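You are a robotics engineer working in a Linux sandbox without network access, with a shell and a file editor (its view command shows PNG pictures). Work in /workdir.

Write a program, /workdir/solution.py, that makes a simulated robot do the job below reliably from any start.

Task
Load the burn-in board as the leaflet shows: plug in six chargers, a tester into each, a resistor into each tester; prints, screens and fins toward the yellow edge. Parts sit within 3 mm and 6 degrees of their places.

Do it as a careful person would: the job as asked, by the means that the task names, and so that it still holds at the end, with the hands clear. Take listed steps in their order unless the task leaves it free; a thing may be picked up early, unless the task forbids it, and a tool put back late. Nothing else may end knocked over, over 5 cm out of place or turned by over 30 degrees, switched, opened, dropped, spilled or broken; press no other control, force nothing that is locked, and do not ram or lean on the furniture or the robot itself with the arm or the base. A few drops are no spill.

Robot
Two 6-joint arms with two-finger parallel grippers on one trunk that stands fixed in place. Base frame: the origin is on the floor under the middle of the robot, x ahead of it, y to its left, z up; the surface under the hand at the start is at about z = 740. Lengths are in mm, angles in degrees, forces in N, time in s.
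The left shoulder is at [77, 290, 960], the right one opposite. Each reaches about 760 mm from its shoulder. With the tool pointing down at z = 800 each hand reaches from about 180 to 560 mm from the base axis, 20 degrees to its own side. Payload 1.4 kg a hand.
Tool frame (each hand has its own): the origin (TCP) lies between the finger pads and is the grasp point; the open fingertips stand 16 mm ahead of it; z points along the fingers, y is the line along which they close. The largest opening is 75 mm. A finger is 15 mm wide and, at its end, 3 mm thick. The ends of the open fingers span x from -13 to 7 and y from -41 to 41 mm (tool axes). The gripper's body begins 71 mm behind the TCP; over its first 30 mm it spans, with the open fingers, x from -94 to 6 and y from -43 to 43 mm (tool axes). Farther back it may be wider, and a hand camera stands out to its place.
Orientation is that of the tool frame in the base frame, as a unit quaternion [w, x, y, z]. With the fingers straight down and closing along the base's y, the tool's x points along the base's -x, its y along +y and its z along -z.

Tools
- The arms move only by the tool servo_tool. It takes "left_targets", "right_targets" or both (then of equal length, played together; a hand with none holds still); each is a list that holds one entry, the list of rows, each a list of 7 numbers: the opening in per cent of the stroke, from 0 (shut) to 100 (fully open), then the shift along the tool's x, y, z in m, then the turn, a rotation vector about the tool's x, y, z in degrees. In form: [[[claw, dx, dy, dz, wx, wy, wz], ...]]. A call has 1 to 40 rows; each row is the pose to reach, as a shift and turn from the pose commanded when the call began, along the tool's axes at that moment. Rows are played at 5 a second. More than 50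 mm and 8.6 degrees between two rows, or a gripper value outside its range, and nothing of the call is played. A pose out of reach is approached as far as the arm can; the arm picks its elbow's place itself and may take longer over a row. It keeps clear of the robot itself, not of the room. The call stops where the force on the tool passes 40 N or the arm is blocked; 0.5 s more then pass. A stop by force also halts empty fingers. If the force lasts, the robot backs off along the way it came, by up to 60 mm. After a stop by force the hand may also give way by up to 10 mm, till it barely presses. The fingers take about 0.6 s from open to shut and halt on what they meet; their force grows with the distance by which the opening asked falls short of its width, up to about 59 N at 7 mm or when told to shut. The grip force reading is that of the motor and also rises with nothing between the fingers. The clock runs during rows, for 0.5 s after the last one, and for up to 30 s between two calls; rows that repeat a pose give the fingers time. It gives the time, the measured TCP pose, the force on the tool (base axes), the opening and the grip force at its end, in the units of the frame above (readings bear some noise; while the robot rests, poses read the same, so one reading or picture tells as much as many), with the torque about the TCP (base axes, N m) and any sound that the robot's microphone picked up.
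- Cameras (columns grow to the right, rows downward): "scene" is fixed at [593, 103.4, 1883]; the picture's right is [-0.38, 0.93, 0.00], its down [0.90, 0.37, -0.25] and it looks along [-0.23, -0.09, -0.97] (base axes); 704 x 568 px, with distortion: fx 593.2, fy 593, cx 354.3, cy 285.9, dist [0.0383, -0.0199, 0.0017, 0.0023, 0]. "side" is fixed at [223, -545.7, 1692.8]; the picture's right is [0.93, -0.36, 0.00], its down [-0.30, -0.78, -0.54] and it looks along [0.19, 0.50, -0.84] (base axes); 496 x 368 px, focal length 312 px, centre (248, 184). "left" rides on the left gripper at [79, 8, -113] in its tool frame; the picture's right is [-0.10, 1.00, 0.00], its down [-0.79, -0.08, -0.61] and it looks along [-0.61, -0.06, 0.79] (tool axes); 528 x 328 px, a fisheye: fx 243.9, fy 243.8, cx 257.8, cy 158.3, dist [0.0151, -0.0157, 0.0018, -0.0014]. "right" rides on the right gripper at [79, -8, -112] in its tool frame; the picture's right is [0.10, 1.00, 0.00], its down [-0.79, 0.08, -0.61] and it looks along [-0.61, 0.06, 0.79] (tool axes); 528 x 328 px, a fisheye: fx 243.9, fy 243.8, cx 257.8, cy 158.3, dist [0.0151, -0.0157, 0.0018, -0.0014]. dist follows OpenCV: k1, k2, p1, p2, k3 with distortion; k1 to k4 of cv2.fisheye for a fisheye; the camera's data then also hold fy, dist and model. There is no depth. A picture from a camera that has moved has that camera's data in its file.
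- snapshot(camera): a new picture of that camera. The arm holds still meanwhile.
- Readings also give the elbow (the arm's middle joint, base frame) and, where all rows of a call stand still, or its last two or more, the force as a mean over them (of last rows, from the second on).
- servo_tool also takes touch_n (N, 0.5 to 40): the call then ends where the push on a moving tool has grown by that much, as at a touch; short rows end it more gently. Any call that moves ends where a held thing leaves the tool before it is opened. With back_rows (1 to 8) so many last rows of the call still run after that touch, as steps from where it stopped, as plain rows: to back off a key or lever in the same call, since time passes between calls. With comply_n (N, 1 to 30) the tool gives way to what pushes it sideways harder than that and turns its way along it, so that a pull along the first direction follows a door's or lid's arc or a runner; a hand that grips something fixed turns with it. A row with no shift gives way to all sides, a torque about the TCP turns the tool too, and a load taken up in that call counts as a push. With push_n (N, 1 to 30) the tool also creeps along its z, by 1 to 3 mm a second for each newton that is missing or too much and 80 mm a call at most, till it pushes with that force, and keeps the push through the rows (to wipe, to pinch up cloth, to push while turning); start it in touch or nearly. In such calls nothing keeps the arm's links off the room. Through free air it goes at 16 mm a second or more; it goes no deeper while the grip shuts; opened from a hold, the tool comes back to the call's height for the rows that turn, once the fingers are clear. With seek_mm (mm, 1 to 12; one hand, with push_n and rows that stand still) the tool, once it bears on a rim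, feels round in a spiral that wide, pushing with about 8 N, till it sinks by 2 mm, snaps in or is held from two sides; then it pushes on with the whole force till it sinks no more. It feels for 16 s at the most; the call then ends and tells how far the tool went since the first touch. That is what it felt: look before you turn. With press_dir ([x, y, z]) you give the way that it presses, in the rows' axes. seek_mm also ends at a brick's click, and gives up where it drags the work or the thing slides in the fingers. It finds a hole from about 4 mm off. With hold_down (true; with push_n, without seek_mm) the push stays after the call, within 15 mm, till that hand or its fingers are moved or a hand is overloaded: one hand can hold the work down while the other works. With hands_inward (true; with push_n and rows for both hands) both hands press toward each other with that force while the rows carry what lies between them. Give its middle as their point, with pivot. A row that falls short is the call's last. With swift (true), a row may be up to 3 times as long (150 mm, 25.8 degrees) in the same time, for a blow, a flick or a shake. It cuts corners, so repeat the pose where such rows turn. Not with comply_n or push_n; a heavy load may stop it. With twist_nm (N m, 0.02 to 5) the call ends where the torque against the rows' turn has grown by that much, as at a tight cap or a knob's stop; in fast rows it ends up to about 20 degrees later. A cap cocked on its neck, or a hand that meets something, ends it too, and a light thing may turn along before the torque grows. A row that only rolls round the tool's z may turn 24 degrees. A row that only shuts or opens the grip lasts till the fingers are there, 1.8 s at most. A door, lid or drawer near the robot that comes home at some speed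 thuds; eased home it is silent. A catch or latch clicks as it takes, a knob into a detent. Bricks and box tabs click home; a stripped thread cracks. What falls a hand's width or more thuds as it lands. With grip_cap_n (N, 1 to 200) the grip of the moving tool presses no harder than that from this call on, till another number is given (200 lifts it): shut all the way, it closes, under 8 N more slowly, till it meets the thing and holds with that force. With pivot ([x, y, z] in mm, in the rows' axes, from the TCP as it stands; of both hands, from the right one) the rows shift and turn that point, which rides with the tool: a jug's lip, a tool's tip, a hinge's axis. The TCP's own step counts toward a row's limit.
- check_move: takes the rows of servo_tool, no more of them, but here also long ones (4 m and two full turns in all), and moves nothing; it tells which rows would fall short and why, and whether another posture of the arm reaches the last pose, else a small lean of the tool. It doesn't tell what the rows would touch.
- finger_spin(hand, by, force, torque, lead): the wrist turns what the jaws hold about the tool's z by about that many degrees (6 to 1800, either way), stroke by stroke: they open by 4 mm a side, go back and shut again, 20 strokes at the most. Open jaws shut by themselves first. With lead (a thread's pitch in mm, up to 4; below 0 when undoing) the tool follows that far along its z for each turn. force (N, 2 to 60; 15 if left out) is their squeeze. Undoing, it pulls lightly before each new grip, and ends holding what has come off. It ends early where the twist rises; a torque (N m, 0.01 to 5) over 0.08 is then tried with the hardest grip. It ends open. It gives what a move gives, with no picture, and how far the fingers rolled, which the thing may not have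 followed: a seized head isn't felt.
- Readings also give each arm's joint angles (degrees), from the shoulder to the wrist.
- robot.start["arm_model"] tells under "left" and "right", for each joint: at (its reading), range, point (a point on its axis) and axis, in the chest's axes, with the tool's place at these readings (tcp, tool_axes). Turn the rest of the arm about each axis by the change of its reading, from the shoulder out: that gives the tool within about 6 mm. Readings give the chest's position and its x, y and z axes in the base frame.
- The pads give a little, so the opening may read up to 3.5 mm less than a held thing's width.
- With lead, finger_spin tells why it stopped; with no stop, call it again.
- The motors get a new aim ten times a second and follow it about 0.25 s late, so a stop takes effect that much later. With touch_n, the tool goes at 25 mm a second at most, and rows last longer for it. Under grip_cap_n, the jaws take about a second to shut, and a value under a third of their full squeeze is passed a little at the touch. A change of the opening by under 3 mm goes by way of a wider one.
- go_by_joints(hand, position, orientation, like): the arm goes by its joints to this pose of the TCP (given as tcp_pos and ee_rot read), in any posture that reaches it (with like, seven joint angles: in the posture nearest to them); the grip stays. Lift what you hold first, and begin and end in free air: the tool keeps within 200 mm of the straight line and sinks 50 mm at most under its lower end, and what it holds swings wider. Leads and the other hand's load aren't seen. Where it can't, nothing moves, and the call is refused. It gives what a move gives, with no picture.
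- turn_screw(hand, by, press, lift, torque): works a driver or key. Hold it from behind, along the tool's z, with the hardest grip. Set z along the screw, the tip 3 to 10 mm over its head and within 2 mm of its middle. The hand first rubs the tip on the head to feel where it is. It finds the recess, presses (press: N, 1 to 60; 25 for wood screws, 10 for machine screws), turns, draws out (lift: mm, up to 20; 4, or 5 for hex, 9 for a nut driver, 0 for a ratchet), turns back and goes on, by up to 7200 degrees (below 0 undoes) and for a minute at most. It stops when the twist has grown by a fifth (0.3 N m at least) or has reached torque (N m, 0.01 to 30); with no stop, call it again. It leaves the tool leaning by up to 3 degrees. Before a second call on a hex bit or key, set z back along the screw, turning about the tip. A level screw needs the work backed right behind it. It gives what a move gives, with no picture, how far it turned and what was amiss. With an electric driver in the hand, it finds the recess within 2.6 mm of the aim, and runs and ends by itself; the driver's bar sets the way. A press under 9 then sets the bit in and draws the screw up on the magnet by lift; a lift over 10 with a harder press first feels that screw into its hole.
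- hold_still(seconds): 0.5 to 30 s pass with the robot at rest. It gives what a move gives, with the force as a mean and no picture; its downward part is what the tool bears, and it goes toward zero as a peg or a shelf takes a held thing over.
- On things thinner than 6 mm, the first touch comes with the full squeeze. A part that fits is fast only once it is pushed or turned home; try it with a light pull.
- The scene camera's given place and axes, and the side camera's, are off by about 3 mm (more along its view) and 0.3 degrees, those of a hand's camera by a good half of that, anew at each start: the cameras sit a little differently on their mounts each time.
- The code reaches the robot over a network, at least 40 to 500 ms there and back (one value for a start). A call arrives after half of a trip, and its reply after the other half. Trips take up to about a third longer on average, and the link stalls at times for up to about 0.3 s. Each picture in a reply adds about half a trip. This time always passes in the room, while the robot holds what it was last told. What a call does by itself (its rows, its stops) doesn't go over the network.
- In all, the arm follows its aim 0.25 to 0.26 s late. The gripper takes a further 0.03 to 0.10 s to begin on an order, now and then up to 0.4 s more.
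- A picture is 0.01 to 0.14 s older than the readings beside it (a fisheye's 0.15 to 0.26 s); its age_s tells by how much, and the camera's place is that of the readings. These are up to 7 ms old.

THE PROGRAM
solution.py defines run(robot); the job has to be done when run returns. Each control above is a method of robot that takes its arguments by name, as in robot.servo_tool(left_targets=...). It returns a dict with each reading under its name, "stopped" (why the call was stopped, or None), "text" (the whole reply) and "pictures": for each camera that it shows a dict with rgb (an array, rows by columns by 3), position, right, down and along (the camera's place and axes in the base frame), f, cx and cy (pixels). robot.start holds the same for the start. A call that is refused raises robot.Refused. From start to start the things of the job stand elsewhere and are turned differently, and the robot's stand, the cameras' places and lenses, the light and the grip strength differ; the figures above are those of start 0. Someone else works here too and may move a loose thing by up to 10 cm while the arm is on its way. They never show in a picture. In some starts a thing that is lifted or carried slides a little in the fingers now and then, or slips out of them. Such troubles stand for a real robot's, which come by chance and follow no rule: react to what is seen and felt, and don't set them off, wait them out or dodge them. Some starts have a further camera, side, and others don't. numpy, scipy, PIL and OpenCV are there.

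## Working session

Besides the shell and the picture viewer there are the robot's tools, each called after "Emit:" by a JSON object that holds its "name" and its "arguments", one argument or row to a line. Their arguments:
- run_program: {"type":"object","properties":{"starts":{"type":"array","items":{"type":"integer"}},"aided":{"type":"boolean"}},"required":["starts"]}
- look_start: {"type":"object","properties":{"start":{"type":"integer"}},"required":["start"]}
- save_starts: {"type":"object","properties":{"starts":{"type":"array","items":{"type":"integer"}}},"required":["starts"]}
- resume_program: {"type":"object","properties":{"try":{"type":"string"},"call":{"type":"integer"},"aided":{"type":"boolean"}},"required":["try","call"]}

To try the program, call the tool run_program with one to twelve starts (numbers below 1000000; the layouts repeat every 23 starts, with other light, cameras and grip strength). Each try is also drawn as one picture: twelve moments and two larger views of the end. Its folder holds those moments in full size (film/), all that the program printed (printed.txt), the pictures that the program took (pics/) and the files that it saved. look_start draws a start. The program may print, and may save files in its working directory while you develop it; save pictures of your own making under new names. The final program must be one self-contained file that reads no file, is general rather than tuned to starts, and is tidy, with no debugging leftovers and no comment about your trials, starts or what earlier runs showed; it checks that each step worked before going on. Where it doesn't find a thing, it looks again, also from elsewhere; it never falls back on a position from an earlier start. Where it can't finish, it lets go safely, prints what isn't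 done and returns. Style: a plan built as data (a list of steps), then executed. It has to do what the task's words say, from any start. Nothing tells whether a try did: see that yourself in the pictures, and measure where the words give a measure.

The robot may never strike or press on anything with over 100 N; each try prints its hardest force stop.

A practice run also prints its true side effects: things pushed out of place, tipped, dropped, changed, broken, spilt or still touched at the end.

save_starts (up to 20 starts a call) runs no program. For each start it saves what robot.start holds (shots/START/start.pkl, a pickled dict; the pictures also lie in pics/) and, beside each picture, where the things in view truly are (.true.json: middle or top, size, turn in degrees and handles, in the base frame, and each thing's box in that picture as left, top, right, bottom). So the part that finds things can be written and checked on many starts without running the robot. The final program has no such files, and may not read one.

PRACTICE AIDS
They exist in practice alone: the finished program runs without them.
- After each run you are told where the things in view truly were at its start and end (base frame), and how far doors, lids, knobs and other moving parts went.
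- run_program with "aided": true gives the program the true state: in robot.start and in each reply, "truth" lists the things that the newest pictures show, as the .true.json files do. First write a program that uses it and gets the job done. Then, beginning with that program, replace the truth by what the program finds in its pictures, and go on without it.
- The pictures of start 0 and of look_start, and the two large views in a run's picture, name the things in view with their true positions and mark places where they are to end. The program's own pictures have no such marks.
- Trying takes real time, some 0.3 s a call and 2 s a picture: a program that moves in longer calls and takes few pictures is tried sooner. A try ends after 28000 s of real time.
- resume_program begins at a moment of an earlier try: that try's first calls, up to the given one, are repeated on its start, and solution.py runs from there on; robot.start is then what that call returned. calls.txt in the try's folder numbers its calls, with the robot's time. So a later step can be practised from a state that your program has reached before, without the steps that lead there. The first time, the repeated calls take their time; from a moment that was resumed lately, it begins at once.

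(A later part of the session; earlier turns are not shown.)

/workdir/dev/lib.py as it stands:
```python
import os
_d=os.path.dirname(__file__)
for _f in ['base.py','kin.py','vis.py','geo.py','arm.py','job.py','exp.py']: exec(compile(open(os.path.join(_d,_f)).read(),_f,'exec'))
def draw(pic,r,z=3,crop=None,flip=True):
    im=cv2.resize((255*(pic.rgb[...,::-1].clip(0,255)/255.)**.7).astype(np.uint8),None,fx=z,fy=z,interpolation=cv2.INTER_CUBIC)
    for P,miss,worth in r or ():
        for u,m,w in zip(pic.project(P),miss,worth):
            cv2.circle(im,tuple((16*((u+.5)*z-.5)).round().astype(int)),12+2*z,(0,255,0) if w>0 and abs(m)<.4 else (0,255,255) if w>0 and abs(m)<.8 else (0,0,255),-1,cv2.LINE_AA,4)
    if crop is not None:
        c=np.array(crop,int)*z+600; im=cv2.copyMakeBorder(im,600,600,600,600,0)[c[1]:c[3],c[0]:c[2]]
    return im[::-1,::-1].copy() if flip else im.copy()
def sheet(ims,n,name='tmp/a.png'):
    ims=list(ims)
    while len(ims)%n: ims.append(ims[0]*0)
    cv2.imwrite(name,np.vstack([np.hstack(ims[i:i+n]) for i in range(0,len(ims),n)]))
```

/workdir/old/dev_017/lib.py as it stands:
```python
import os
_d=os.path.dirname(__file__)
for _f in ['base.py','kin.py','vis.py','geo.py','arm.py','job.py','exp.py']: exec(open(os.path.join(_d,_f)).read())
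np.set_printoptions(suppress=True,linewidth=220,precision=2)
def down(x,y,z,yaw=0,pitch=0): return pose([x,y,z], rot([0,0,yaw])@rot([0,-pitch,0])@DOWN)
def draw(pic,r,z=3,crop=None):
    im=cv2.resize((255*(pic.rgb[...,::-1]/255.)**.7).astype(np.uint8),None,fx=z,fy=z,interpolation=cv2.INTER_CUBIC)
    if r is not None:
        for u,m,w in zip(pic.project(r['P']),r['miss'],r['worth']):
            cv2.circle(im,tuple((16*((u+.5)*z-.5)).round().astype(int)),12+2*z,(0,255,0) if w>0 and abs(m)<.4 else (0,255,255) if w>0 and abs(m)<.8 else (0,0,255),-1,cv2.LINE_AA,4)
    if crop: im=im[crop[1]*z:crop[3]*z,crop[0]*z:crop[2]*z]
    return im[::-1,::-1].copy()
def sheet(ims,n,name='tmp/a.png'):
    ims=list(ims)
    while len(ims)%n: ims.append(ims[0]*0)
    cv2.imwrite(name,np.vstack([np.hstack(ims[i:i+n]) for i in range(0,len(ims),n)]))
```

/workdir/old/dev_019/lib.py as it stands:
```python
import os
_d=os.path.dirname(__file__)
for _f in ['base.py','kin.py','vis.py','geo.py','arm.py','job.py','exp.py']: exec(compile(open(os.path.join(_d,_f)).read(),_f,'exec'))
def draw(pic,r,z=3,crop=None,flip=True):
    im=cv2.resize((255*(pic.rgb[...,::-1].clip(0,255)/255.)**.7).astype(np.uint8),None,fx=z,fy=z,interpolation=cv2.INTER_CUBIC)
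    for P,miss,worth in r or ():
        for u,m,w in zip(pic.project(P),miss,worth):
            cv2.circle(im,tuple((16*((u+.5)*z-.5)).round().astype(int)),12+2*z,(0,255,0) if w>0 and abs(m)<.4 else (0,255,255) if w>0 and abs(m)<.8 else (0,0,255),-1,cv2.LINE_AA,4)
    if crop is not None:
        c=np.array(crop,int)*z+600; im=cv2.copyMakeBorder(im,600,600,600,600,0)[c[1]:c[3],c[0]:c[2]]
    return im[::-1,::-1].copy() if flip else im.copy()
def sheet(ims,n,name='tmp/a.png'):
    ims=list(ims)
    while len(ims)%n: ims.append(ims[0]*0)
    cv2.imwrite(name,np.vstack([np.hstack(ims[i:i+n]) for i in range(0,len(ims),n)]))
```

```bash
cd /workdir && cat dev/kin.py dev/geo.py dev/exp.py dev/x3.py dev/full.py dev/d4.py
```

```text
# ---------------------------------------------------------------- the arms' geometry

SIDE = {'left': 1.0, 'right': -1.0}
JOINT_AXES = np.array([Z, Y, Y, Y, Z, X])
JOINT_POINTS = np.array([[0, 0, 0], [20, 0, 0], [20, 0, 264], [265, 0, 324], [339, 0, 324], [339, 0, 324]], float)
JOINT_MIN, JOINT_MAX = np.array([-140, -85, -72, -87, -87, -117.0]), np.array([140, 115, 84, 87, 87, 117.0])
TOOL_AT_ZERO = pose([505.3, 0, 280], rot(90 * Y))


def shoulder(hand):
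    return np.array([60, 300 * SIDE[hand], 960])


def forward(hand, q):
    """The tool's pose at these joint angles, and how it shifts and turns with each joint (per radian)."""
    T, axes, points = pose(shoulder(hand)), [], []
    for axis, point, angle in zip(JOINT_AXES, JOINT_POINTS, q):
        axes.append(T[:3, :3] @ axis)
        points.append(apply(T, point))
        R = rot(axis * angle)
        T = T @ pose(point - R @ point, R)
    T = T @ TOOL_AT_ZERO
    return T, np.hstack([np.cross(axes, T[:3, 3] - points), axes]).T


def inverse(hand, T):
    """The joint angles for one pose of the tool, or for many; out of reach, the arm is stretched toward it."""
    wrist = T @ inv(TOOL_AT_ZERO) @ pose(JOINT_POINTS[5])
    x, y, z = (wrist[..., :3, 3] - shoulder(hand)).T
    base = np.arctan2(y, x)
    turn = rot(np.multiply.outer(-np.degrees(base), Z)) @ wrist[..., :3, :3]
    pitch, yaw, roll = Rotation.from_matrix(turn).as_euler('YZX').T
    out, rise = np.hypot(x, y) - 20 - 74 * np.cos(pitch), z + 74 * np.sin(pitch)
    upper, fore = 264, np.hypot(245, 60)
    span = np.clip(np.hypot(out, rise), upper - fore + 1, upper + fore - 0.01)
    lift = np.arctan2(out, rise) - np.arccos((upper ** 2 + span ** 2 - fore ** 2) / (2 * upper * span))
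    elbow = np.pi - np.arccos((upper ** 2 + fore ** 2 - span ** 2) / (2 * upper * fore)) - np.arctan2(245, 60)
    return np.degrees([base, lift, elbow, pitch - lift - elbow, yaw, roll]).T


# ---------------------------------------------------------------- the things

MAT = 'mat'
SLOTS = {'board': [(0, 175 - 70 * k) for k in range(6)],
         'chargers': [(x, y) for x in (-31, 31) for y in (68, 0, -68)],
         'testers': [(0, 125 - 50 * k) for k in range(6)],
         'resistors': [(x, y) for x in (-29, 29) for y in (55, 0, -55)]}
PINS, METAL = (-9.5, 9.5), dict(weight=0.7, lit=(130, 130, 127))
SHAPES = {
    'board': Shape(
        prism(0, 0, 0, 37.1, 75.4, 429.5, (44, 51, 58), step=8, weight=0.7),
        prism(-37.75, 0, -0.1, 10, 0.1, 429.5, (100, 85, 14), step=6),                                  # yellow edge
        *[prism(x, y, 37.1, 37.15, 55.9, 55.9, (150, 153, 147), r=3, step=4) for x, y in SLOTS['board']],
        *[prism(x, y + pin, 37.1, 37.2, 6.2, 6.2, (25, 25, 25), r=3.09) for x, y in SLOTS['board'] for pin in PINS]),
    'chargers': Shape(
        prism(0, 0, 0, 24.3, 103.2, 195.8, (32, 54, 84), step=4),
        *[prism(x, y, 24.3, 24.35, 6.3, 25.8, (12, 24, 40)) for x, y in SLOTS['chargers']]),
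    'testers': Shape(
        prism(0, 0, 0, 13.7, 39.8, 295.9, (135, 136, 118), step=4),
        *[prism(x, y, 13.7, 13.75, 5.9, 13.6, (52, 52, 42), step=1.5) for x, y in SLOTS['testers']]),
    'resistors': Shape(
        prism(0, 0, 0, 14.7, 94.9, 155.7, (36, 37, 38), step=4)),
    'charger': Shape(
        prism(0, 0, 0, 51.4, 26.1, 45.9, (170, 175, 176), r=4.7),
        prism(-13.1, 0, 37.7, 45.8, 0.1, 36, (125, 160, 50), step=1.5),                                 # print
        prism(0, 0, 51.4, 51.45, 5.1, 12.6, (60, 60, 60)),                                              # port
        *[prism(0, pin, -18.5, 0, 3.8, 3.8, (45, 50, 50), r=1.89, **METAL) for pin in PINS]),
    'tester': Shape(
        prism(0, 0, 0, 44.1, 12.8, 23.2, (36, 39, 42)),
        prism(-6.45, 0, 4.8, 32.7, 0.1, 18, (50, 100, 140), step=1.5, channels=(-5, 0, 1)),             # screen
        prism(-6.5, 0, 6.4, 31, 0.1, 15.2, (125, 165, 185), step=1.5, channels=(1, 0, -0.15)),
        prism(0, 0, 44.1, 44.15, 8.1, 15.1, (110, 115, 115), step=1.5),                                 # port
        prism(0, 0, 44.1, 44.2, 4.1, 12.2, (8, 8, 8), step=1.5),
        prism(0, 0, -8.1, 0, 4.5, 12.1, (85, 105, 90), **METAL)),                                       # plug
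    'resistor': Shape(
        prism(-2.1, 0, 7.6, 41.4, 11.6, 21.4, (95, 80, 24), step=1.5, lit=(120, 95, 28)),               # fins
        prism(4.3, 0, 6.1, 43.7, 1.6, 29.9, (10, 34, 18), step=1.5, lit=(30, 80, 45)),                  # circuit board
        prism(0, 0, 0, 7.6, 10.8, 17.8, (18, 19, 20), step=1.5, lit=(34, 35, 37)),
        prism(0, 0, -9, 0, 4.5, 12.1, (85, 105, 90), **METAL)),                                         # plug
}


@dataclass
class Kind:
    tray: str         # the station in which it comes
    shelf: str        # the station in which one hand leaves it for the other
    levels: dict      # the height of its seat over the table in each station
    size: tuple       # of its body
    plug: float       # the length of its plug
    hold: tuple       # where it is grasped
    room: float       # how much wider the fingers open for it
    forces: tuple     # with which it is pressed, one after the other, till it snaps in


KINDS = {
    'charger': Kind('chargers', 'board', {'board': 37.4, 'chargers': 24.9},
                    (26.1, 46, 51.4), 19.5, (-3, 0, 37), 13, (16, 25, 28, 31, 33)),
    'tester': Kind('testers', 'testers', {'board': 89.0, 'testers': 13.7},
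                   (12.8, 23, 44.1), 9.5, (-3, 0, 27), 18, (14, 21, 25, 28)),
    'resistor': Kind('resistors', 'testers', {'board': 134.1, 'testers': 14.2, 'resistors': 14.9},
                     (13.3, 30, 43.7), 9.5, (1.5, 0, 27), 16, (14, 21, 25, 28)),
}


def gripper(width):
    """The fingers and the rail that they ride on, in the tool's frame."""
    grey = (42, 43, 43)
    tip = [(4, 0, 17), (-4, 0, 16.3), (-8.6, 0, 11), (-24.5, 0, -11), (8, 0, -11), (6, 2.7, 15), (6, 8.2, -11)]
    root = [(-24.5, 0, -11), (8, 0, -11), (6, 8.2, -11), (6, 29, -58), (-62, 0, -68), (12, 0, -68), (-62, 20, -68)]
    solids = [Solid(list(product((-60, 10), (-45, 45), (-60, -90))), grey)]
    for side, (corners, lines) in product((-1, 1), [(tip, [(1, 0), (2, 3), (5, 6)]), (root, [])]):
        c = (np.array(corners, float) + width / 2 * Y) * [1, side, 1]
        edges = [edge(c[a] + t * (c[b] - c[a]), c[b] - c[a], X, X)
                 for a, b in lines for t in np.linspace(0.1, 0.9, int(norm(c[b] - c[a]) / 1.5))]
        solids.append(Solid(c, grey, edges))
    return Shape(*solids)


@cache
def outline(opening):
    """Points on the fingers, the gripper's body and the camera, in the tool's frame."""
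    w = opening / 2
    lines = [((2, w + 3, 15), (6, w + 8, -11)), ((6, w + 8, -11), (8, w + 29, -58)), ((2, w, 15), (-62, w, -68)),
             ((8, w + 29, -58), (-60, w + 22, -68)), ((8, w + 29, -68), (10, 0, -68)),
             ((8, 45, -70), (8, 45, -100)), ((-94, 45, -71), (8, 45, -71)), ((-94, 45, -71), (-94, 0, -71)),
             ((8, 0, -125), (90, 0, -125)), ((89, 20, -105), (89, 0, -105)), ((89, 20, -105), (105, 20, -126))]
    points = np.vstack([np.linspace(a, b, 8) for a, b in lines])
    return np.vstack([points, points * [1, -1, 1]])

import copy, time, pickle, os
np.set_printoptions(suppress=True,linewidth=220,precision=2)
class Stream:
    def __init__(s,name): s.name=name
    def append(s,x):
        with open(s.name,'ab') as f: pickle.dump(x,f)
def stream(run,name):
    out=[]
    with open(f'/workdir/runs/{run}/{name}.pkl','rb') as f:
        try:
            while 1: out.append(pickle.load(f))
        except EOFError: return out
LOG=Stream('log.pkl'); LOOKS=Stream('looks.pkl'); VIEWS=Stream('views.pkl'); DEV=dict(on=False,edges=None,drop=None,rows=None)
class Cap(Exception): pass
class Spy:
    def __init__(s, robot): s.r=robot; s.start=robot.start; s.Refused=robot.Refused; s.n=0; s.truth=None
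    def __getattr__(s, name):
        def f(**kw):
            slip=False
            if s.n>DEV.get('cap',1500): raise Cap()
            if name=='servo_tool' and DEV['rows'] is not None:
                (key,(rows,)),=kw.items(); k=DEV['rows']; DEV['rows']-=len(rows)
                if DEV['rows']<0:
                    DEV['rows']=None; slip=True; rows=(rows+rows[-1:]*4)[:k+3]
                    kw={key:[[r if i<k else [DEV['open']]+r[1:] for i,r in enumerate(rows)]]}
            r=getattr(s.r,name)(**kw); s.n+=1; s.truth=r.get('truth',s.truth)
            if slip:
                r=s.r.servo_tool(**{key:[[[DEV['open']]+[0]*6]*2+[[0]*7]*4]}); s.n+=1
                r=dict(r,stopped='the held thing left the tool (test)'); r[key.replace('targets','grip_width')]=0
            LOG.append((s.n,name,kw,{k:v for k,v in r.items() if k!='pictures'})); return r
        return f
def freeze(a):
    d={k:v for k,v in a.__dict__.items() if k not in('robot','world','calibration','held','other','last_picture','skin')}
    if a.held and getattr(a,'skin',None):
        lo=np.maximum(a.skin.uv.min(0,initial=999)-14,0); hi=a.skin.uv.max(0,initial=0)+14; d['skin']=dict(points=a.skin.points,uv=a.skin.uv-lo,hues=a.skin.hues[lo[1]:hi[1],lo[0]:hi[0]].astype(np.float16))
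    return copy.deepcopy(dict(d=d,cal=a.calibration.__dict__,held=a.world.parts.index(a.held) if a.held else None,stations=a.world.stations,
        parts=[{k:(v.__dict__ if k.endswith('place') and v else v) for k,v in p.__dict__.items() if k not in('spec','shape')} for p in a.world.parts]))
def thaw(s,robot=None,world=None):
    a=Hand.__new__(Hand); s=copy.deepcopy(s); a.__dict__.update(s['d']); a.robot=robot
    a.calibration=Calibration(a.hand); a.calibration.__dict__.update(s['cal'])
    a.world=world or World(); a.world.stations=s['stations']
    for p,d in zip(a.world.parts,s['parts']):
        p.__dict__.update(d)
        if 'seat' in d: p.place=p.station and Place(p.station,p.__dict__.pop('seat'),p.slot)
        elif p.place: p.place=Place(**p.place)
        if isinstance(p.last_place,dict): p.last_place=Place(**p.last_place)
    if 'skin' in s['d']: a.skin=Skin.__new__(Skin); a.skin.__dict__.update(s['d']['skin'])
    if 'width' not in s['d']: a.width=a.held_width=a.reply[a.hand+'_grip_width']
    a.held=None if s['held'] is None else a.world.parts[s['held']]
    return a
def packed(pic): return dict(pic.data,rgb=cv2.imencode('.png',np.asarray(pic.data['rgb'],np.uint8))[1])
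def picture(l):
    d=l['pic']; return Picture(d if np.ndim(d['rgb'])==3 else dict(d,rgb=cv2.imdecode(d['rgb'],1)))
def stance(T):
    k=abs(T[2,:3]).argmax(); name=[['F','B'],['S','S'],['H','U']][k][int(T[2,k]>0)]; v=-T[:3,2] if k<2 else -T[:3,0]
    return f'{name} tilt {np.degrees(np.arccos(min(abs(T[2,k]),1))):.0f} yaw {np.degrees(np.arctan2(v[1],v[0])):.0f} at {apply(T,[0,0,17]).round(1)}'
def TRACE(what,*a):
    if what=='picture': a[0].data=a[1]; return
    if what in('edges','odd'): DEV[what]=a; return
    if what=='around': DEV.setdefault(what,[]).append(a); return
    if what=='heard': a[0].reply={k:v for k,v in a[1].items() if k not in('pictures','truth')}
    if not DEV['on']: return
    if what=='look':
        arm,pic,station,tool,fit,widen=a
        LOOKS.append(dict(n=arm.robot.n,state=freeze(arm),pic=packed(pic),station=station,tool=tool,x=fit.x,share=fit.share))
        print(f'  #{arm.robot.n} look',arm.hand[0],station,'w',widen,'share %.2f/%d'%(fit.share,fit.count.sum()),untwist(inv(inv(arm.frame(station))@arm.tool)@tool@twist(fit.x[:6])).round(1),(fit.good/np.maximum(fit.count,1)).round(1))
    elif what=='loose':
        arm,pic,part,fit,T=a
        LOOKS.append(dict(n=arm.robot.n,state=freeze(arm),pic=packed(pic),station=MAT,part=arm.world.parts.index(part),T=T,share=fit.share))
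        print(f'  #{arm.robot.n} loose %.2f/%d'%(fit.share,fit.count.sum()),stance(T),truth(arm,part,T))
    elif what=='load': print('    load %.2f'%a[0].share,a[0].x.round(1))
    elif what=='at':
        arm,name,v=a
        if callable(v): v=np.r_[(arm.tool-v())[:3,3],untwist(arm.tool@inv(v()))[3:]]
        print(f'#{arm.robot.n}',name,np.round(v,1),'F',np.array(arm.reply[arm.hand+'_ft_force']),'w',arm.width,arm.reply.get('heard',''))
    elif what=='route':
        c=a[0]; print('route %.2f'%c.cost,c.arm.hand,'z',c.grasp[:3,2],'y',c.grasp[:3,1].round(),c.part.station,c.part.place and c.part.place.slot,'->',c.place.station,c.place.slot,stance(c.arm.where(c.place)) if c.place.station==MAT else '')
    elif what=='step': 
        if a[1] is Job.load and a[2][0] in a[0].world.lacking(a[2][1]): checkpoint('s%d'%a[0].robot.n,a[0]); print('STEP',*a[2])
    elif what=='searched':
        arm,part,spot,views,T=a; print(f'#{arm.robot.n} SEARCHED',part.kind,spot[:2].round(),' '.join('%.0f/%.2f'%x[1:] for x in DEV.pop('around')),*([] if T is None else [stance(T),truth(arm,part,T)]))
        VIEWS.append(dict(part=arm.world.parts.index(part),spot=spot,state=freeze(arm),views=[dict(pic=packed(p),pose=p.pose,items=[([k for k in SHAPES if SHAPES[k] is s],T) for s,T in items]) for p,items in views],truth=arm.robot.truth,T=T,n=arm.robot.n))
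    elif what=='heard':
        if a[1].get('heard') and 'snap' not in str(a[1]['heard']): print(f'#{a[0].robot.n} HEARD',a[1]['heard'])
    elif what=='picked':
        rows=DEV['drop'] and DEV['drop'](a[0])
        if rows: DEV.update(rows=rows,open=(a[0].width+7)/.75)
    elif what=='trouble':
        job,arm,t=a; print(f'#{arm.robot.n} TROUBLE',t,arm.hand,arm.tool[:3,3].round()); checkpoint('d%d'%arm.robot.n,job)
    else: print(what,*a)
def checkpoint(name,job):
    extra={k:v for k,v in job.__dict__.items() if k not in('robot','arms','world','first')}
    if not os.path.exists('first.pkl'): pickle.dump({k:v.__dict__ for k,v in job.first.items()},open('first.pkl','wb'))
    pickle.dump(dict(arms=[freeze(a) for a in job.arms],extra=dict(job=extra)),open(name+'.ck','wb')); print('CHECKPOINT',name)
def restore(path,robot):
    d=pickle.load(open('/workdir/runs/'+path+'.ck','rb')); w=World(); arms=[thaw(s,robot,w) for s in d['arms']]
    job=Job.__new__(Job); job.robot,job.world,job.arms=robot,w,arms; arms[0].other,arms[1].other=arms[::-1]
    job.__dict__.update(d['extra'].get('job',{})); job.first={}; f='/workdir/runs/'+path.split('/')[0]+'/first.pkl'
    for k,v in pickle.load(open(f,'rb')).items() if os.path.exists(f) else ():
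        job.first[k]=Overview.__new__(Overview); job.first[k].__dict__.update(v)
    return job
def truth(arm,part,T):
    t=arm.robot.truth
    if not t: return ''
    t=t['things'] if isinstance(t,dict) else t; c=apply(T,[0,0,16.3 if part.kind=='charger' else 17.5])
    n=min([x for x in t if part.kind in x['name']] or t,key=lambda x:norm(c-x['centre']))
    return 'TRUE off %s tilt %s/%.0f'%((c-n['centre']).round(),n.get('tilt'),np.degrees(np.arccos(T[2,2])))
def carry_on(job,plan):
    global Job
    real=Job
    class Again(real):
        def __new__(c,robot): return job
    PLAN[:]=plan; Job=Again; real_run(job.robot)
real_run=run
def run(robot):
    DEV['on']=True
    try: main(Spy(robot)); print('ALL DONE')
    except Cap: print('TROUBLE CAP')
    finally: print(' '*2500)
def main(robot):
    l=[l for l in stream('023_start208','looks') if l['n']==142][0]; job=restore('023_start208/d40',robot)
    a=job.arms[1]=thaw(l['state'],robot,job.world); a.other=job.arms[0]; a.take(robot.start); a.aim=np.array([33.9,65.1,-56.5,44.6,-23,23.6]); a.aim_known=True
    T=[a.calibration.tool(np.array(q)) for q in ([37.7,46.2,-23.8,34.7,-26.2,27.1],[14.8,21.7,17.1,11.9,-12,8.5])]
    T=[up(0)@t for t in T]
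    a.move(*T); print((a.tool-T[1])[:3,3],robot.n)
def main(robot):
    real_run(robot)
def main(robot):
    rng=np.random.default_rng(int(abs(robot.start['left_tcp_pos'][0])*10)); done=set()
    def drop(arm):
        p=arm.held
        if p.last_place.station==p.spec.tray and p not in done and len(done)<4 and robot.n<520:
            done.add(p); return int(rng.integers(6,24))
    DEV['drop']=drop; DEV['cap']=800
    del PLAN[9:]
    real_run(robot)
```

```bash
cd /workdir && ls runs | tail -12; ls runs/030_start208 runs/030_start208/film; head -c 1500 runs/030_start208/printed.txt; tail -5 runs/030_start208/calls.txt | cut -c1-300; cat dev/rw.py; cat dev/cl.py
```

```text
023_start210
023_start211
023_start212
023_start213
024_start208
025_start208
026_start208
027_start208
027_start209
028_start208
029_start208
030_start208
runs/030_start208:
calls.txt
film
film.png
log.pkl
printed.txt
solution.py

runs/030_start208/film:
00_245s.png
01_245s.png
02_245s.png
03_245s.png
04_245s.png
05_245s.png
06_251s.png
07_251s.png
08_251s.png
09_251s.png
10_251s.png
11_251s.png
[-16.    -4.66 -21.92] 1
ALL DONE
                                                                                                                                                                                                                                                                                                                                                                                                                                                                                                                                                                                                                                                                                                                                                                                                                                                                                                                                                                                                                                                                                                                                                                                                                                                                                                                                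                                                                                                                                                                                          135 242.1 s servo_tool
136 243.3 s servo_tool
137 244.6 s servo_tool
138 245.8 s servo_tool
139 250.4 s servo_tool
from lib import *
import sys
run=sys.argv[1]; lo,hi=map(int,sys.argv[2:4]); cmd={}; h='left'
for n,name,kw,r in stream(run,'log'):
    if name=='go_by_joints': h=kw['hand']; cmd[h]=pose(kw['position'],Rotation.from_quat(np.roll(kw['orientation'],-1)).as_matrix())
    Ts=[]
    if name=='servo_tool':
        h=list(kw)[0].split('_')[0]; rows=np.array(list(kw.values())[0][0]); Ts=[cmd[h]@twist(r_[1:]*np.repeat([1000,1],3)) for r_ in rows]; cmd[h]=Ts[-1]
    if lo<=n<=hi:
        if name=='snapshot': print(n,'snap'); continue
        T=pose(r[h+'_tcp_pos'],Rotation.from_quat(np.roll(r[h+'_ee_rot'],-1)).as_matrix())
        print(n,name[:5],h[0],'t',r['time'],'rows',len(Ts),T[:3,3].round(),'q',inverse(h,T).round(1),'aim',inverse(h,cmd[h]).round(1),'F',np.round(r[h+'_ft_force']),r.get('heard') or '',r['stopped'] or '')
        if str(n) in sys.argv[4:]:
            for T in Ts: print('     ',T[:3,3].round(),inverse(h,T).round(1))
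            print(r['text'][:300])
# cl.py run from to: nearest approach of the commanded outline to the things as they stood at the start
from lib import *
import sys,glob
run=sys.argv[1]; lo,hi=map(int,sys.argv[2:4]); lim=float(sys.argv[4]) if sys.argv[4:] else 8
L=stream(run,'looks'); last={}; cmd={}
for n,name,kw,r in stream(run,'log'):
    if name=='go_by_joints': cmd[kw['hand']]=pose(kw['position'],Rotation.from_quat(np.roll(kw['orientation'],-1)).as_matrix())
    if name!='servo_tool': continue
    h=list(kw)[0].split('_')[0]; rows=np.array(list(kw.values())[0][0]); Ts=[cmd[h]@twist(r_[1:]*np.repeat([1000,1],3)) for r_ in rows]; cmd[h]=Ts[-1]
    if not lo<=n<=hi: continue
    l=min((l for l in L if l['state']['d']['hand']==h),key=lambda l:abs(l['n']-n)); a=thaw(l['state'])
    items=[i for s in ('testers','resistors') for i in moved(a.frame(s),a.world.items(s))]; o=outline(60)
    G=[gaps(apply(a.calibration.tool(inverse(h,T)),o),items) for T in Ts]; k=int(np.argmin([g.min() for g in G]))
    if G[k].min()<lim:
        T=a.calibration.tool(inverse(h,Ts[k])); print(n,h,'row',k,len(rows),'gap %.0f'%G[k].min(),o[G[k].argmin()].round(),T[:3,3].round(),T[:3,2])
```

```bash
cd /workdir && cat dev/vis.py
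```

```text
# ---------------------------------------------------------------- shapes

TABLE_Z, TABLE_RGB = 740.0, np.array([62.0, 90.0, 72.0])
EDGE = np.dtype([('point', float, 3), ('tangent', float, 3), ('faces', float, (2, 3)), ('smooth', bool),
                 ('weight', float), ('channels', float, 3),
                 ('item', int), ('sides', float, (2, 3)), ('step', float, 3), ('vote', float)])


def edge(point, tangent, face, other_face, smooth=False, weight=1.0, channels=(1, 1, 1)):
    """A point on the edge between two faces; a smooth edge shows only where it bounds the shape."""
    return point, unit(tangent), (face, other_face), smooth, weight, channels, 0, 0, 0, 0


class Bounded:
    def __init__(self, corners):
        self.corners = np.asarray(corners, float)
        self.half = np.ptp(self.corners, axis=0) / 2
        self.centre = self.corners.min(0) + self.half
        self.radius = norm(self.corners - self.centre, axis=1).max()

    def passed_by(self, origin, rays):
        """Which rays come near enough to hit."""
        to = self.centre - origin
        gap = to @ to - self.radius ** 2
        return np.flatnonzero(rays @ to > (np.sqrt(gap) if gap > 0 else -np.inf))


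class Solid(Bounded):
    """A convex piece with the edges that are looked for. It may have another colour when it lies in the light."""

    def __init__(self, corners, rgb, edges=(), lit=None):
        super().__init__(corners)
        self.planes = np.unique(ConvexHull(self.corners).equations.round(6), axis=0)
        self.rgb, self.lit, self.edges = rgb, lit or rgb, edges


class Shape(Bounded):
    """A rigid thing made of solids. A shape with its pose is called an item."""

    def __init__(self, *solids):
        super().__init__(np.vstack([solid.corners for solid in solids]))
        self.solids, self.edges = solids, np.array([e for solid in solids for e in solid.edges], EDGE)


def prism(x, y, z0, z1, sx, sy, rgb, r=0.0, step=2.0, lit=None, **marks):
    """An upright prism over a rectangle with corners of radius r; a thin one is a print."""
    arc = np.linspace(0, 90, 4) if r else np.zeros(1)
    ring = np.array([[x + a * (sx / 2 - r) + r * np.cos(t), y + b * (sy / 2 - r) + r * np.sin(t), 0]
                     for k, (a, b) in enumerate([(1, 1), (-1, 1), (-1, -1), (1, -1)]) for t in np.radians(90 * k + arc)])
    side = np.roll(ring, -1, 0) - ring
    out, edges = unit(np.cross(side, Z)), []
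    for i, p in enumerate(ring):
        lines = [(p + z1 * Z, side[i], Z, False)]
        if z1 - z0 > 0.5:
            lines += [(p + z0 * Z, side[i], -Z, False), (p + z0 * Z, (z1 - z0) * Z, out[i - 1], r > 0)]
        for start, way, face, smooth in lines:
            if norm(way) > 0.9 and (sx > 0.5 or start[0] < x):
                n = max(1, int(norm(way) / step + 0.45))
                edges += [edge(start + way * (k + 0.5) / n, way, out[i], face, smooth, **marks) for k in range(n)]
    return Solid(np.vstack([ring + z0 * Z, ring + z1 * Z]), rgb, edges, lit)


def moved(T, items):
    return [(shape, T @ local) for shape, local in items]


def gaps(points, items):
    """How far each point is from the boxes around the items; inside one, below zero."""
    gap = np.full(points.shape[:-1], np.inf)
    for shape, T in items:
        outside = abs((points - T[:3, 3]) @ T[:3, :3] - shape.centre) - shape.half
        gap = np.minimum(gap, norm(outside.clip(0), axis=-1) + outside.max(-1).clip(None, 0))
    return gap


def clearance(points, items):
    return gaps(points, items).min()


# ---------------------------------------------------------------- pictures

GAMMA = 1.7


class Picture:
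    """A camera's picture, with the colour cast taken out by the green mat. Its items are posed in the camera's frame."""

    def __init__(self, data):
        u, _, vt = np.linalg.svd(np.array([data['right'], data['down'], data['along']], float).T)
        self.pose = pose(data['position'], u @ vt)
        self.lens = np.array([[data['f'], 0, data['cx']], [0, data.get('fy', data['f']), data['cy']], [0, 0, 1]], float)
        self.distortion, self.fisheye = np.array(data.get('dist', np.zeros(5)), float), data.get('model') == 'fisheye'
        rgb = np.asarray(data['rgb'], np.float32)
        mat = rgb[(rgb[..., 1] > 1.22 * rgb[..., 0]) & (rgb[..., 1] > 1.07 * rgb[..., 2]) & (rgb[..., 1] > 55)]
        self.rgb = np.ascontiguousarray(rgb * (TABLE_RGB / np.median(mat, 0) if len(mat) > 2000 else 1), np.float32)
        self.linear, self.size = (self.rgb / 255) ** GAMMA, rgb.shape[1::-1]
        TRACE('picture', self, data)

    def project(self, P):
        k, xy = self.distortion, P[..., :2]
        if self.fisheye:
            t = np.arctan2(norm(xy, axis=-1, keepdims=True), P[..., 2:])
            xy = unit(xy) * t * np.polyval([*k[3::-1], 1], t * t)
        else:
            xy = xy / P[..., 2:]
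            r2, p = (xy ** 2).sum(-1, keepdims=True), k[[3, 2]]
            xy = xy * (np.polyval([k[4], k[1], k[0], 1], r2) + 2 * xy @ p[:, None]) + r2 * p
        return xy @ self.lens[:2, :2] + self.lens[:2, 2]

    def rays(self, uv):
        undistort = (cv2.fisheye if self.fisheye else cv2).undistortPoints
        xy = undistort(np.asarray(uv, float).reshape(-1, 1, 2), self.lens, self.distortion).reshape(-1, 2)
        return unit(np.c_[xy, np.ones(len(xy))])

    def grid(self, step):
        return np.stack(np.meshgrid(*[np.arange(1, n, step) for n in self.size]), -1)

    def shows(self, P):
        uv = self.project(P)
        return (uv > 3).all(-1) & (uv + 4 < self.size).all(-1) & (unit(P)[..., 2] > 0.54)

    def normals(self, P, tangents):
        """For points on lines: their pixels, the lines' normals there, and the pixels for a mm along the lines."""
        uv = self.project(P)
        along = (self.project(P + 0.1 * tangents) - uv) * 10
        return uv, unit(along)[:, ::-1] * [1, -1], norm(along, axis=1)

    def gradient(self, P, normals):
        """Pixels that points move along their normals for each mm in the camera's axes."""
        uv = self.project(P)
        return np.stack([((self.project(P + 0.01 * axis) - uv) * normals).sum(1) * 100 for axis in (X, Y, Z)], 1)

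    def lies(self, T):
        return abs(self.pose[2] @ T[:, 2]) < 0.75

    def cast(self, items, rays):
        """Follow rays from the camera among items: the depth, the colour and the item that each one meets."""
        depth, rgb, who = np.full(len(rays), np.inf), np.tile(TABLE_RGB, (len(rays), 1)), np.full(len(rays), -1)
        for k, (shape, T) in enumerate(items):
            origin, local, sky = -T[:3, 3] @ T[:3, :3], rays @ T[:3, :3], self.pose[2, :3] @ T[:3, :3]
            some = shape.passed_by(origin, local)
            local = local[some]
            for solid in shape.solids if len(some) else ():
                few = solid.passed_by(origin, local)
                if len(few):
                    faces, ids = solid.planes[:, :3], some[few]
                    slope = local[few] @ faces.T + 1e-12
                    t = -(faces @ origin + solid.planes[:, 3]) / slope
                    entry = np.where(slope < 0, t, -np.inf)
                    near = entry.max(1)
                    hit = (near > 0) & (near < np.where(slope > 0, t, np.inf).min(1)) & (near < depth[ids])
                    light = 0.72 + 0.28 * faces[entry[hit].argmax(1)] @ sky
                    depth[ids[hit]], who[ids[hit]] = near[hit], k
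                    rgb[ids[hit]] = np.outer(light, solid.lit if self.lies(T) else solid.rgb)
        return depth, rgb, who


def sample(image, uv):
    flat = uv.reshape(len(uv), -1, 2).astype(np.float32)
    return cv2.remap(image, flat, None, cv2.INTER_LINEAR, borderMode=cv2.BORDER_REPLICATE).reshape(*uv.shape[:-1], -1)


def blurred(image, radius):
    return cv2.GaussianBlur(image.astype(np.float32), (0, 0), radius)


def hues(rgb):
    """Brightness and two colour differences, all as logarithms."""
    r, g, b = np.moveaxis(np.log(np.asarray(rgb, np.float32) + 25), -1, 0)
    return np.stack([(r + g + b) / 3, 2.5 * (r - g), r + g - 2 * b], -1)


def mismatch(seen, want):
    """How far hues are from the expected ones, from 0 to 1; a vivid colour is given more room, since gloss pales it."""
    vivid = (want[..., 1:] ** 2).sum(-1, keepdims=True)
    return np.minimum(((seen - want) ** 2 / (1 + vivid * [4, 1.5, 1.5])).sum(-1) / 0.35, 1)


# ---------------------------------------------------------------- fitting shapes to pictures

@dataclass
class Fit:
    x: np.ndarray       # the parameters found
    cov: np.ndarray
    good: np.ndarray    # for each item: the edge points that were met
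    count: np.ndarray   # and those that should show

    @property
    def share(self):
        return self.good.sum() / max(self.count.sum(), 20)

    @property
    def worth(self):
        return 2 * self.good.sum() - self.count.sum()


def edge_points(edges, poses):
    """Where edges lie, and how they run, given the pose of each item."""
    T = np.asarray(poses)[edges['item']]
    point, tangent = [np.einsum('nij,nj->ni', T[:, :3, :3], edges[field]) for field in ('point', 'tangent')]
    return point + T[:, :3, 3], tangent


def visible_edges(pic, items, wanted):
    """The edges of the wanted items that should show, with the colours on their sides. Earlier items only hide."""
    found = []
    for k in wanted:
        shape, T = items[k]
        a, b = np.einsum('nfc,nc->fn', shape.edges['faces'], -T[:3, 3] @ T[:3, :3] - shape.edges['point']) > 0
        edges = shape.edges[np.where(shape.edges['smooth'], a != b, a | b) & pic.shows(apply(T, shape.edges['point']))]
        edges['item'] = k
        found.append(edges)
    edges = np.concatenate(found)
    if not len(edges):
        return edges
    P, tangents = edge_points(edges, [T for _, T in items])
    uv, normals, scale = pic.normals(P, tangents)
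    probes = uv[:, None] + normals[:, None] * np.array([-1.6, -0.25, 0.25, 1.6])[:, None]
    depth, rgb, who = pic.cast(items, pic.rays(probes))
    depth, rgb, who = depth.reshape(-1, 4), rgb.reshape(-1, 4, 3), who.reshape(-1, 4)
    distance, own = norm(P, axis=1)[:, None], who == edges['item'][:, None]
    seen = (own & (abs(depth - distance) < 0.015 * distance))[:, 1:3].any(1)
    seen &= (own | (depth > distance - 12)).all(1) & ~np.isin(who, range(wanted[0])).any(1)
    contrast = norm(rgb[:, 2] - rgb[:, 1], axis=1)
    cluttered = norm(rgb[:, [0, 3]] - rgb[:, [1, 2]], axis=2).max(1) > 0.3 * contrast
    telling = (who[:, 1:3] >= 0).all(1) & (norm(hues(rgb[:, 2]) - hues(rgb[:, 1]), axis=1) > 0.45)
    edges['weight'] *= np.where(cluttered, 0.3, 1) * np.minimum(scale, 1) ** 0.5
    edges['sides'], edges['vote'] = rgb[:, 1:3], np.where(telling, 1, 0.25)
    step, grey = (rgb[:, 2] - rgb[:, 1]) * edges['channels'], unit(rgb[:, 2] + rgb[:, 1])
    shadowed = np.array([pic.lies(T) for _, T in items])[edges['item']]    # there, brightness tells less than hue
    edges['step'] = unit(step - grey * (0.8 * shadowed * (step * grey).sum(1))[:, None])
    return edges[seen & (contrast > 30)]


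def match_edges(pic, edges, uv, normals, reach):
    """Look along each normal for the step between the expected colours: its offset and its strength."""
    t = np.arange(-reach - 2, reach + 2.01, 0.5)
    line, along = uv[:, None] + normals[:, None] * t[:, None], (normals[:, ::-1] * [0.7, -0.7])[:, None]
    profile = sum(sample(pic.linear, line + k * along) for k in (-1, 0, 1)) / 3
    shown, step = 255 * profile ** (1 / GAMMA), edges['step']
    value = np.einsum('ntc,nc->nt', profile, step)
    rise = value[:, 5:-1] + value[:, 4:-2] - value[:, 2:-4] - value[:, 1:-5] + 0.5 * (value[:, 6:] - value[:, :-6])
    left, mid, right = rise[:, :-2], rise[:, 1:-1], rise[:, 2:]
    height = np.einsum('ntc,nc->nt', shown[:, 7:-1] - shown[:, 1:-7], step)
    seen, want = hues(shown), hues(edges['sides'])
    off = (((seen[:, :-8] - want[:, :1]) ** 2 + (seen[:, 8:] - want[:, 1:]) ** 2) * [0.7, 1, 1]).sum(2)
    worth = np.clip(height / 45, 0, None) ** 0.5 * np.exp(-off / 1.2) * (mid >= left) * (mid > right) * (height > 7)
    best = (worth * np.exp(-0.5 * (t[4:-4] / reach) ** 2)).argmax(1)
    i = np.arange(len(uv)), best
    shift = 0.25 * (left[i] - right[i]) / np.minimum(left[i] - 2 * mid[i] + right[i], -1e-9)
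    return t[4:-4][best] + np.clip(shift, -0.5, 0.5), np.minimum(height[i] / 45, 1) * (worth[i] > 0.08)


def fit_edges(pic, items, wanted, place, spread, reaches, start=0):
    """Fit parameters, with a prior of the given spread or covariance about zero, so that edges meet the picture's.

    place(x) gives for each wanted item its pose and that pose's own twist per parameter.
    """
    x, prior = np.zeros(len(spread)) + start, inv(np.diag(spread) ** 2 if np.ndim(spread) == 1 else spread)
    shapes, poses, slopes = [s for s, _ in items], np.array([T for _, T in items]), np.zeros((len(items), 6, len(x)))
    poses[wanted], slopes[wanted] = zip(*place(x))
    for reach in reaches:
        edges = visible_edges(pic, list(zip(shapes, poses)), wanted)
        if len(edges) < 10:
            return Fit(x, inv(prior), *np.zeros((2, len(wanted))))
        for turn in range(6):
            P, tangents = edge_points(edges, poses)
            if turn % 3 == 0:
                uv, normals, _ = pic.normals(P, tangents)
                offset, strength = match_edges(pic, edges, uv, normals, reach)
            miss = offset + ((uv - pic.project(P)) * normals).sum(1)
            shift = np.einsum('ni,nij->nj', pic.gradient(P, normals), poses[edges['item'], :3, :3])
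            J = np.einsum('ni,nij->nj', np.c_[shift, np.radians(np.cross(edges['point'], shift))], slopes[edges['item']])
            scale = reach * (0.45 if turn < 2 else 0.25)
            weighted = J.T * (edges['weight'] * strength / (0.3 + 0.7 * scale)) ** 2 / (1 + (miss / scale) ** 2)
            cov = inv(weighted @ J + prior)
            change = cov @ (weighted @ miss - prior @ x)
            x, miss = x + change, miss - J @ change
            poses[wanted], slopes[wanted] = zip(*place(x))
    votes = edges['vote'] * (edges['item'] == np.array(wanted)[:, None])
    TRACE('edges', P, miss, strength)
    return Fit(x, cov, votes @ ((strength > 0) & (abs(miss) < 0.8)), votes.sum(1))


def fit_item(pic, items, k, frame, local, spread, reaches):
    """Fit one item, posed in a frame, by a twist in that frame: the fit and the new pose."""
    fit = fit_edges(pic, items, [k], lambda x: [(frame @ twist(x) @ local, adjoint(inv(local)))], spread, reaches)
    return fit, twist(fit.x) @ local


def best_twist(pic, frame, points, cost, spread, prior):
    """A random search for the twist of points, given in a frame, whose pixels cost least in an ever sharper picture."""
    rng = np.random.default_rng(0)
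    guesses = np.vstack([np.zeros(6), rng.normal(size=(1600, 6)) * spread])
    for blur in np.geomspace(4, 0.9, 9):
        uv = pic.project(apply(frame, points @ rot(-guesses[:, 3:]) + guesses[:, None, :3]))
        elite = guesses[np.argsort(cost(uv, blur).mean(1) + prior * ((guesses / spread) ** 2).sum(1))[:20]]
        a, b, c = rng.integers(20, size=(3, 400))
        guesses = np.vstack([elite, elite[a // 2] + 0.5 * (elite[b] - elite[c]) + 0.015 * spread * rng.normal(size=(400, 6))])
    return twist(elite[0])


def fit_colours(pic, items, wanted, frame, spread):
    """The twist of the wanted items, in the given frame, by which their colours best meet the picture's."""
    grid = pic.grid(3)
    rays = pic.rays(grid)
    free = (pic.cast(items[:wanted[0]], rays)[2] < 0) & (rays[:, 2] > 0.52)
    free = cv2.resize(free.reshape(grid.shape[:2]).astype(np.float32), pic.size)
    free[[0, -1]] = free[:, [0, -1]] = 0
    depth, rgb, who = pic.cast([items[k] for k in wanted], rays)
    on = np.flatnonzero((who >= 0) & (rays[:, 2] > 0.52))
    if len(on) < 60:
        return np.eye(4)
    colour = np.unique(rgb[on].round(-1), axis=0, return_inverse=True)[1].ravel()
    chance = np.bincount(colour)[colour] ** -0.5
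    on = np.random.default_rng(0).choice(on, 350, p=chance / chance.sum())
    want, seen = hues(rgb[on]), hues(pic.rgb)

    def cost(uv, blur):
        got = sample(np.dstack([blurred(seen, blur), free]), uv)
        gap, shown = got[..., :3] - want, got[..., 3]
        gap[..., 0] -= np.clip((gap[..., 0] * shown).mean(1, keepdims=True), -0.3, 0.3)
        return shown * (np.minimum((gap ** 2).sum(2), 0.5) - 0.22)

    return best_twist(pic, frame, apply(inv(frame), rays[on] * depth[on, None]), cost, spread, 0.001)


class Skin:
    """The look of an item's surface in one picture, by which it is found again in others."""

    def __init__(self, pic, items, k):
        grid = pic.grid(2)
        rays = pic.rays(grid)
        depth, _, who = pic.cast(items, rays)
        on = np.flatnonzero(cv2.erode((who == k).reshape(grid.shape[:2]).astype(np.uint8), np.ones((3, 3))))
        on = np.random.default_rng(0).permutation(on)[:500]
        self.points = apply(inv(items[k][1]), rays[on] * depth[on, None])
        self.hues, self.uv = hues(pic.rgb), grid.reshape(-1, 2)[on]

    def find(self, pic, frame, local, spread):
        seen = hues(pic.rgb)

        def cost(uv, blur):
            gap = sample(blurred(seen, blur), uv) - sample(blurred(self.hues, blur), self.uv)
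            gap -= gap.mean(1, keepdims=True).clip(-0.3, 0.3)
            return np.minimum(gap ** 2 @ [0.4, 1, 1], 0.3)

        return best_twist(pic, frame, apply(local, self.points), cost, spread, 0.0002) @ local if len(self.uv) else local


CELL = 4.0
TABLE_X, TABLE_Y = np.arange(220, 860, CELL), np.arange(-680, 680, CELL)


def from_above(pic, xs, ys, height):
    """A level grid of points, in the camera's frame."""
    return apply(inv(pic.pose), np.stack(np.meshgrid(xs, ys, TABLE_Z + height, indexing='ij'), -1)[:, :, 0])


def find_on_table(pic, items):
    """Where on the table a group of items stands, and how badly it matches there, from 0 to 1."""
    table = from_above(pic, TABLE_X, TABLE_Y, 35)
    seen, shown = hues(sample(pic.rgb, pic.project(table))), pic.shows(table)
    n = int(items[0][0].radius / CELL) + 6
    patch, costs = CELL * np.arange(-n, n + 1), {}
    x, y, yaw = TABLE_X.mean(), 0, 0
    for turns in (range(-72, 73, 6), range(-4, 5)):
        found, rays = [], unit(from_above(pic, x + patch, y + patch, 35)).reshape(-1, 3)
        for turn in turns:
            _, rgb, who = pic.cast(moved(inv(pic.pose) @ pose([x, y, TABLE_Z], rot((yaw + turn) * Z)), items), rays)
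            near = cv2.dilate((who >= 0).reshape(len(patch), -1).astype(np.uint8), np.ones((5, 5), np.uint8))
            rgb = (rgb / 8).round().reshape(*near.shape, 3) * 8
            total = weight = 0
            for colour in map(tuple, np.unique(rgb[near > 0], axis=0)):
                if colour not in costs:
                    costs[colour] = np.where(shown, mismatch(seen, hues(colour)), 0.8).astype(np.float32)
                kernel = (near * (rgb == colour).all(2)).astype(np.float32)
                total = total + cv2.filter2D(costs[colour], -1, kernel) / kernel.sum() ** 0.5
                weight += kernel.sum() ** 0.5
            i, j = np.unravel_index(total.argmin(), total.shape)
            found.append((total[i, j] / weight, TABLE_X[i], TABLE_Y[j], yaw + turn))
        cost, x, y, yaw = min(found)
    return pose([x, y, TABLE_Z], rot(yaw * Z)), cost


class Overview:
    """The table as a fixed camera shows it, cell by cell, and how odd each cell looks, given the items on the table."""

    def __init__(self, pic, items):
        table = from_above(pic, TABLE_X, TABLE_Y, 20)
        self.points, self.shown = apply(pic.pose, table), pic.shows(table)
        self.seen = hues(sample(cv2.blur(pic.rgb, (3, 3)), pic.project(table)))
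        self.want = hues(pic.cast(moved(inv(pic.pose), items), unit(table).reshape(-1, 3))[1]).reshape(table.shape)
        self.odd = np.min([mismatch(self.seen, np.roll(self.want, by, (0, 1))) for by in product((-1, 0, 1), repeat=2)], 0)

    def clutter(self, pic, rays):
        """Which rays of another camera end on what is odd here, such as the leaflet, or off the table."""
        rays, origin = rays @ pic.pose[:3, :3].T, pic.pose[:3, 3] - self.points[0, 0]
        cells = (origin + rays * origin[2] / np.maximum(-rays[:, 2:], 0.01)) / CELL
        odd = cv2.dilate(cv2.medianBlur(self.odd.astype(np.float32), 5), np.ones((7, 7)))
        odd[[0, -1]] = odd[:, [0, -1]] = 1
        return sample(odd, cells[:, 1::-1])[:, 0] > 0.5

    def new_spots(self, first, near):
        """Spots about as large as a part that have become odd since the first overview: the plainest and nearest first."""
        same = cv2.erode((abs(self.want - first.want).max(2) < 0.02).astype(np.uint8), np.ones((5, 5)))
        odd = np.where(same, 3 * mismatch(self.seen, first.seen), self.odd)
        odd, spots = np.clip(3 * odd - 0.5, 0, 1) * self.shown, []
        score = (blurred(odd, 3) - 1.5 * blurred(odd, 14)) / (1 + (norm((self.points - near)[..., :2], axis=2) / 150) ** 2)
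        TRACE('odd', odd)
        while len(spots) < 3 and score.max() > 0.03:
            spots.append(self.points.reshape(-1, 3)[score.argmax()])
            TRACE('spot', spots[-1].round(), score.max().round(2))
            score[norm(self.points - spots[-1], axis=2) < 60] = 0
        return spots


class PoseSearch:
    """Finds the pose in which a loose shape best explains what some pictures show around a spot, beyond their items."""

    TURNS = Rotation.create_group('O').as_matrix()    # those that take a box's faces to each other
    STAGES = [(5, 20, 12), (3, 60, 6)]                # the size and number of random steps, and the poses kept after them

    def __init__(self, views, first, shape, middle, spot):
        self.views, self.shape, self.middle, self.rng, self.windows = views, shape, middle, np.random.default_rng(0), []
        self.points = spot + np.array(list(product(range(-33, 34, 3), range(-33, 34, 3), range(-14, 75, 3))))
        self.body = shape.edges['point'][shape.edges['point'][:, 2] >= 0][::3]
        self.others = [item for item in moved(views[0][0].pose, views[0][1][1:]) if clearance(self.points, [item]) < 20]
        self.evidence = np.where(gaps(self.points, self.others) > shape.half.min() - 3, 0, -np.inf)
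        for pic, items in views:
            centre = apply(inv(pic.pose), spot + 15 * Z)
            step = 2.2 * pic.lens[0, 0] / norm(centre)
            corner = pic.project(centre) - 36 * step
            uv = corner + step * np.stack(np.meshgrid(range(73), range(73)), -1)
            rays, seen = pic.rays(uv), hues(sample(cv2.blur(pic.rgb, (3, 3)), uv)).reshape(-1, 3)
            depth, rgb, who = pic.cast(items, rays)
            odd = mismatch(seen, hues(rgb)) * pic.shows(rays) * ((who >= 0) | ~first.clutter(pic, rays))
            self.windows.append((pic, rays, seen, np.where(pic.shows(rays), depth + 4, 0), odd))
            cells = (pic.project(apply(inv(pic.pose), self.points)) - corner) / step
            self.evidence += np.log(0.05 + sample(blurred(odd.reshape(73, 73), shape.radius / 7), cells)[:, 0])

    def gain(self, T):
        """The area, in square mm per picture, that is better explained with the shape at this pose."""
        total = 0
        for pic, rays, seen, behind, odd in self.windows:
            depth, rgb, _ = pic.cast([(self.shape, inv(pic.pose) @ T)], rays)
            shown = depth < behind
            total += (odd[shown] - mismatch(seen[shown], hues(rgb[shown]))).sum() * 2.2 ** 2 / len(self.windows)
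        gap = min(apply(T, self.shape.corners)[:, 2].min() - TABLE_Z, clearance(apply(T, self.body), self.others))
        return total - 3 * min(gap + 2, 0) ** 2

    def about_middle(self, T, change):
        return T @ pose(self.middle) @ change @ pose(-self.middle)

    def climb(self, T, size, tries):
        best = self.gain(T)
        for step in np.geomspace(size, size / 3, tries):
            other = self.about_middle(T, twist(self.rng.normal(size=6) * np.repeat([step, 3 * step], 3)))
            best, T = max((best, T), (self.gain(other), other), key=lambda found: found[0])
        return T

    def sharpen(self, T):
        """Fit the edges in one picture after the other; also tell the share of them that was met."""
        frame, cov, shares = T @ pose(self.middle), np.diag(np.repeat([4, 10], 3)) ** 2, []
        local = pose(-self.middle)
        for pic, items in self.views * 2:
            fit, local = fit_item(pic, [items[0], (self.shape, T), *items[1:]], 1, inv(pic.pose) @ frame, local, cov, (4, 2))
            cov = fit.cov + np.diag(np.repeat([1, 1.5], 3)) ** 2
            shares.append(fit.share)
        return frame @ local, np.mean(shares[len(self.views):])

    def around(self, centre):
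        """The best pose near a point, its gain, and the share of its edges that show."""
        poses = [pose(centre, rot(yaw * Z) @ R) @ pose(-self.middle) for yaw in (0, 30, 60) for R in self.TURNS]
        for stages in (self.STAGES, self.STAGES, [(1, 0, 8)]):
            for size, tries, kept in stages:
                poses = sorted((self.climb(T, size, tries) for T in poses), key=self.gain)[-kept:]
            found = [(T, self.gain(T), share) for T, share in map(self.sharpen, poses)]
            best = max(found, key=lambda found: found[1] * (1 + found[2]))
            poses = [self.about_middle(best[0], pose(R=R)) for R in self.TURNS]
        return best

    def run(self):
        """The pose, or None if the shape isn't there."""
        least, found = 0.47, None
        for _ in range(3):
            centre = self.points[self.evidence.argmax()]
            self.evidence[norm(self.points - centre, axis=1) < 22] = -np.inf
            T, gain, share = self.around(centre)
            TRACE('around', T, gain, share)
            if gain > 50 and share > least:
                least, found = share, T
            if least > 0.55:
                break
        return found
```

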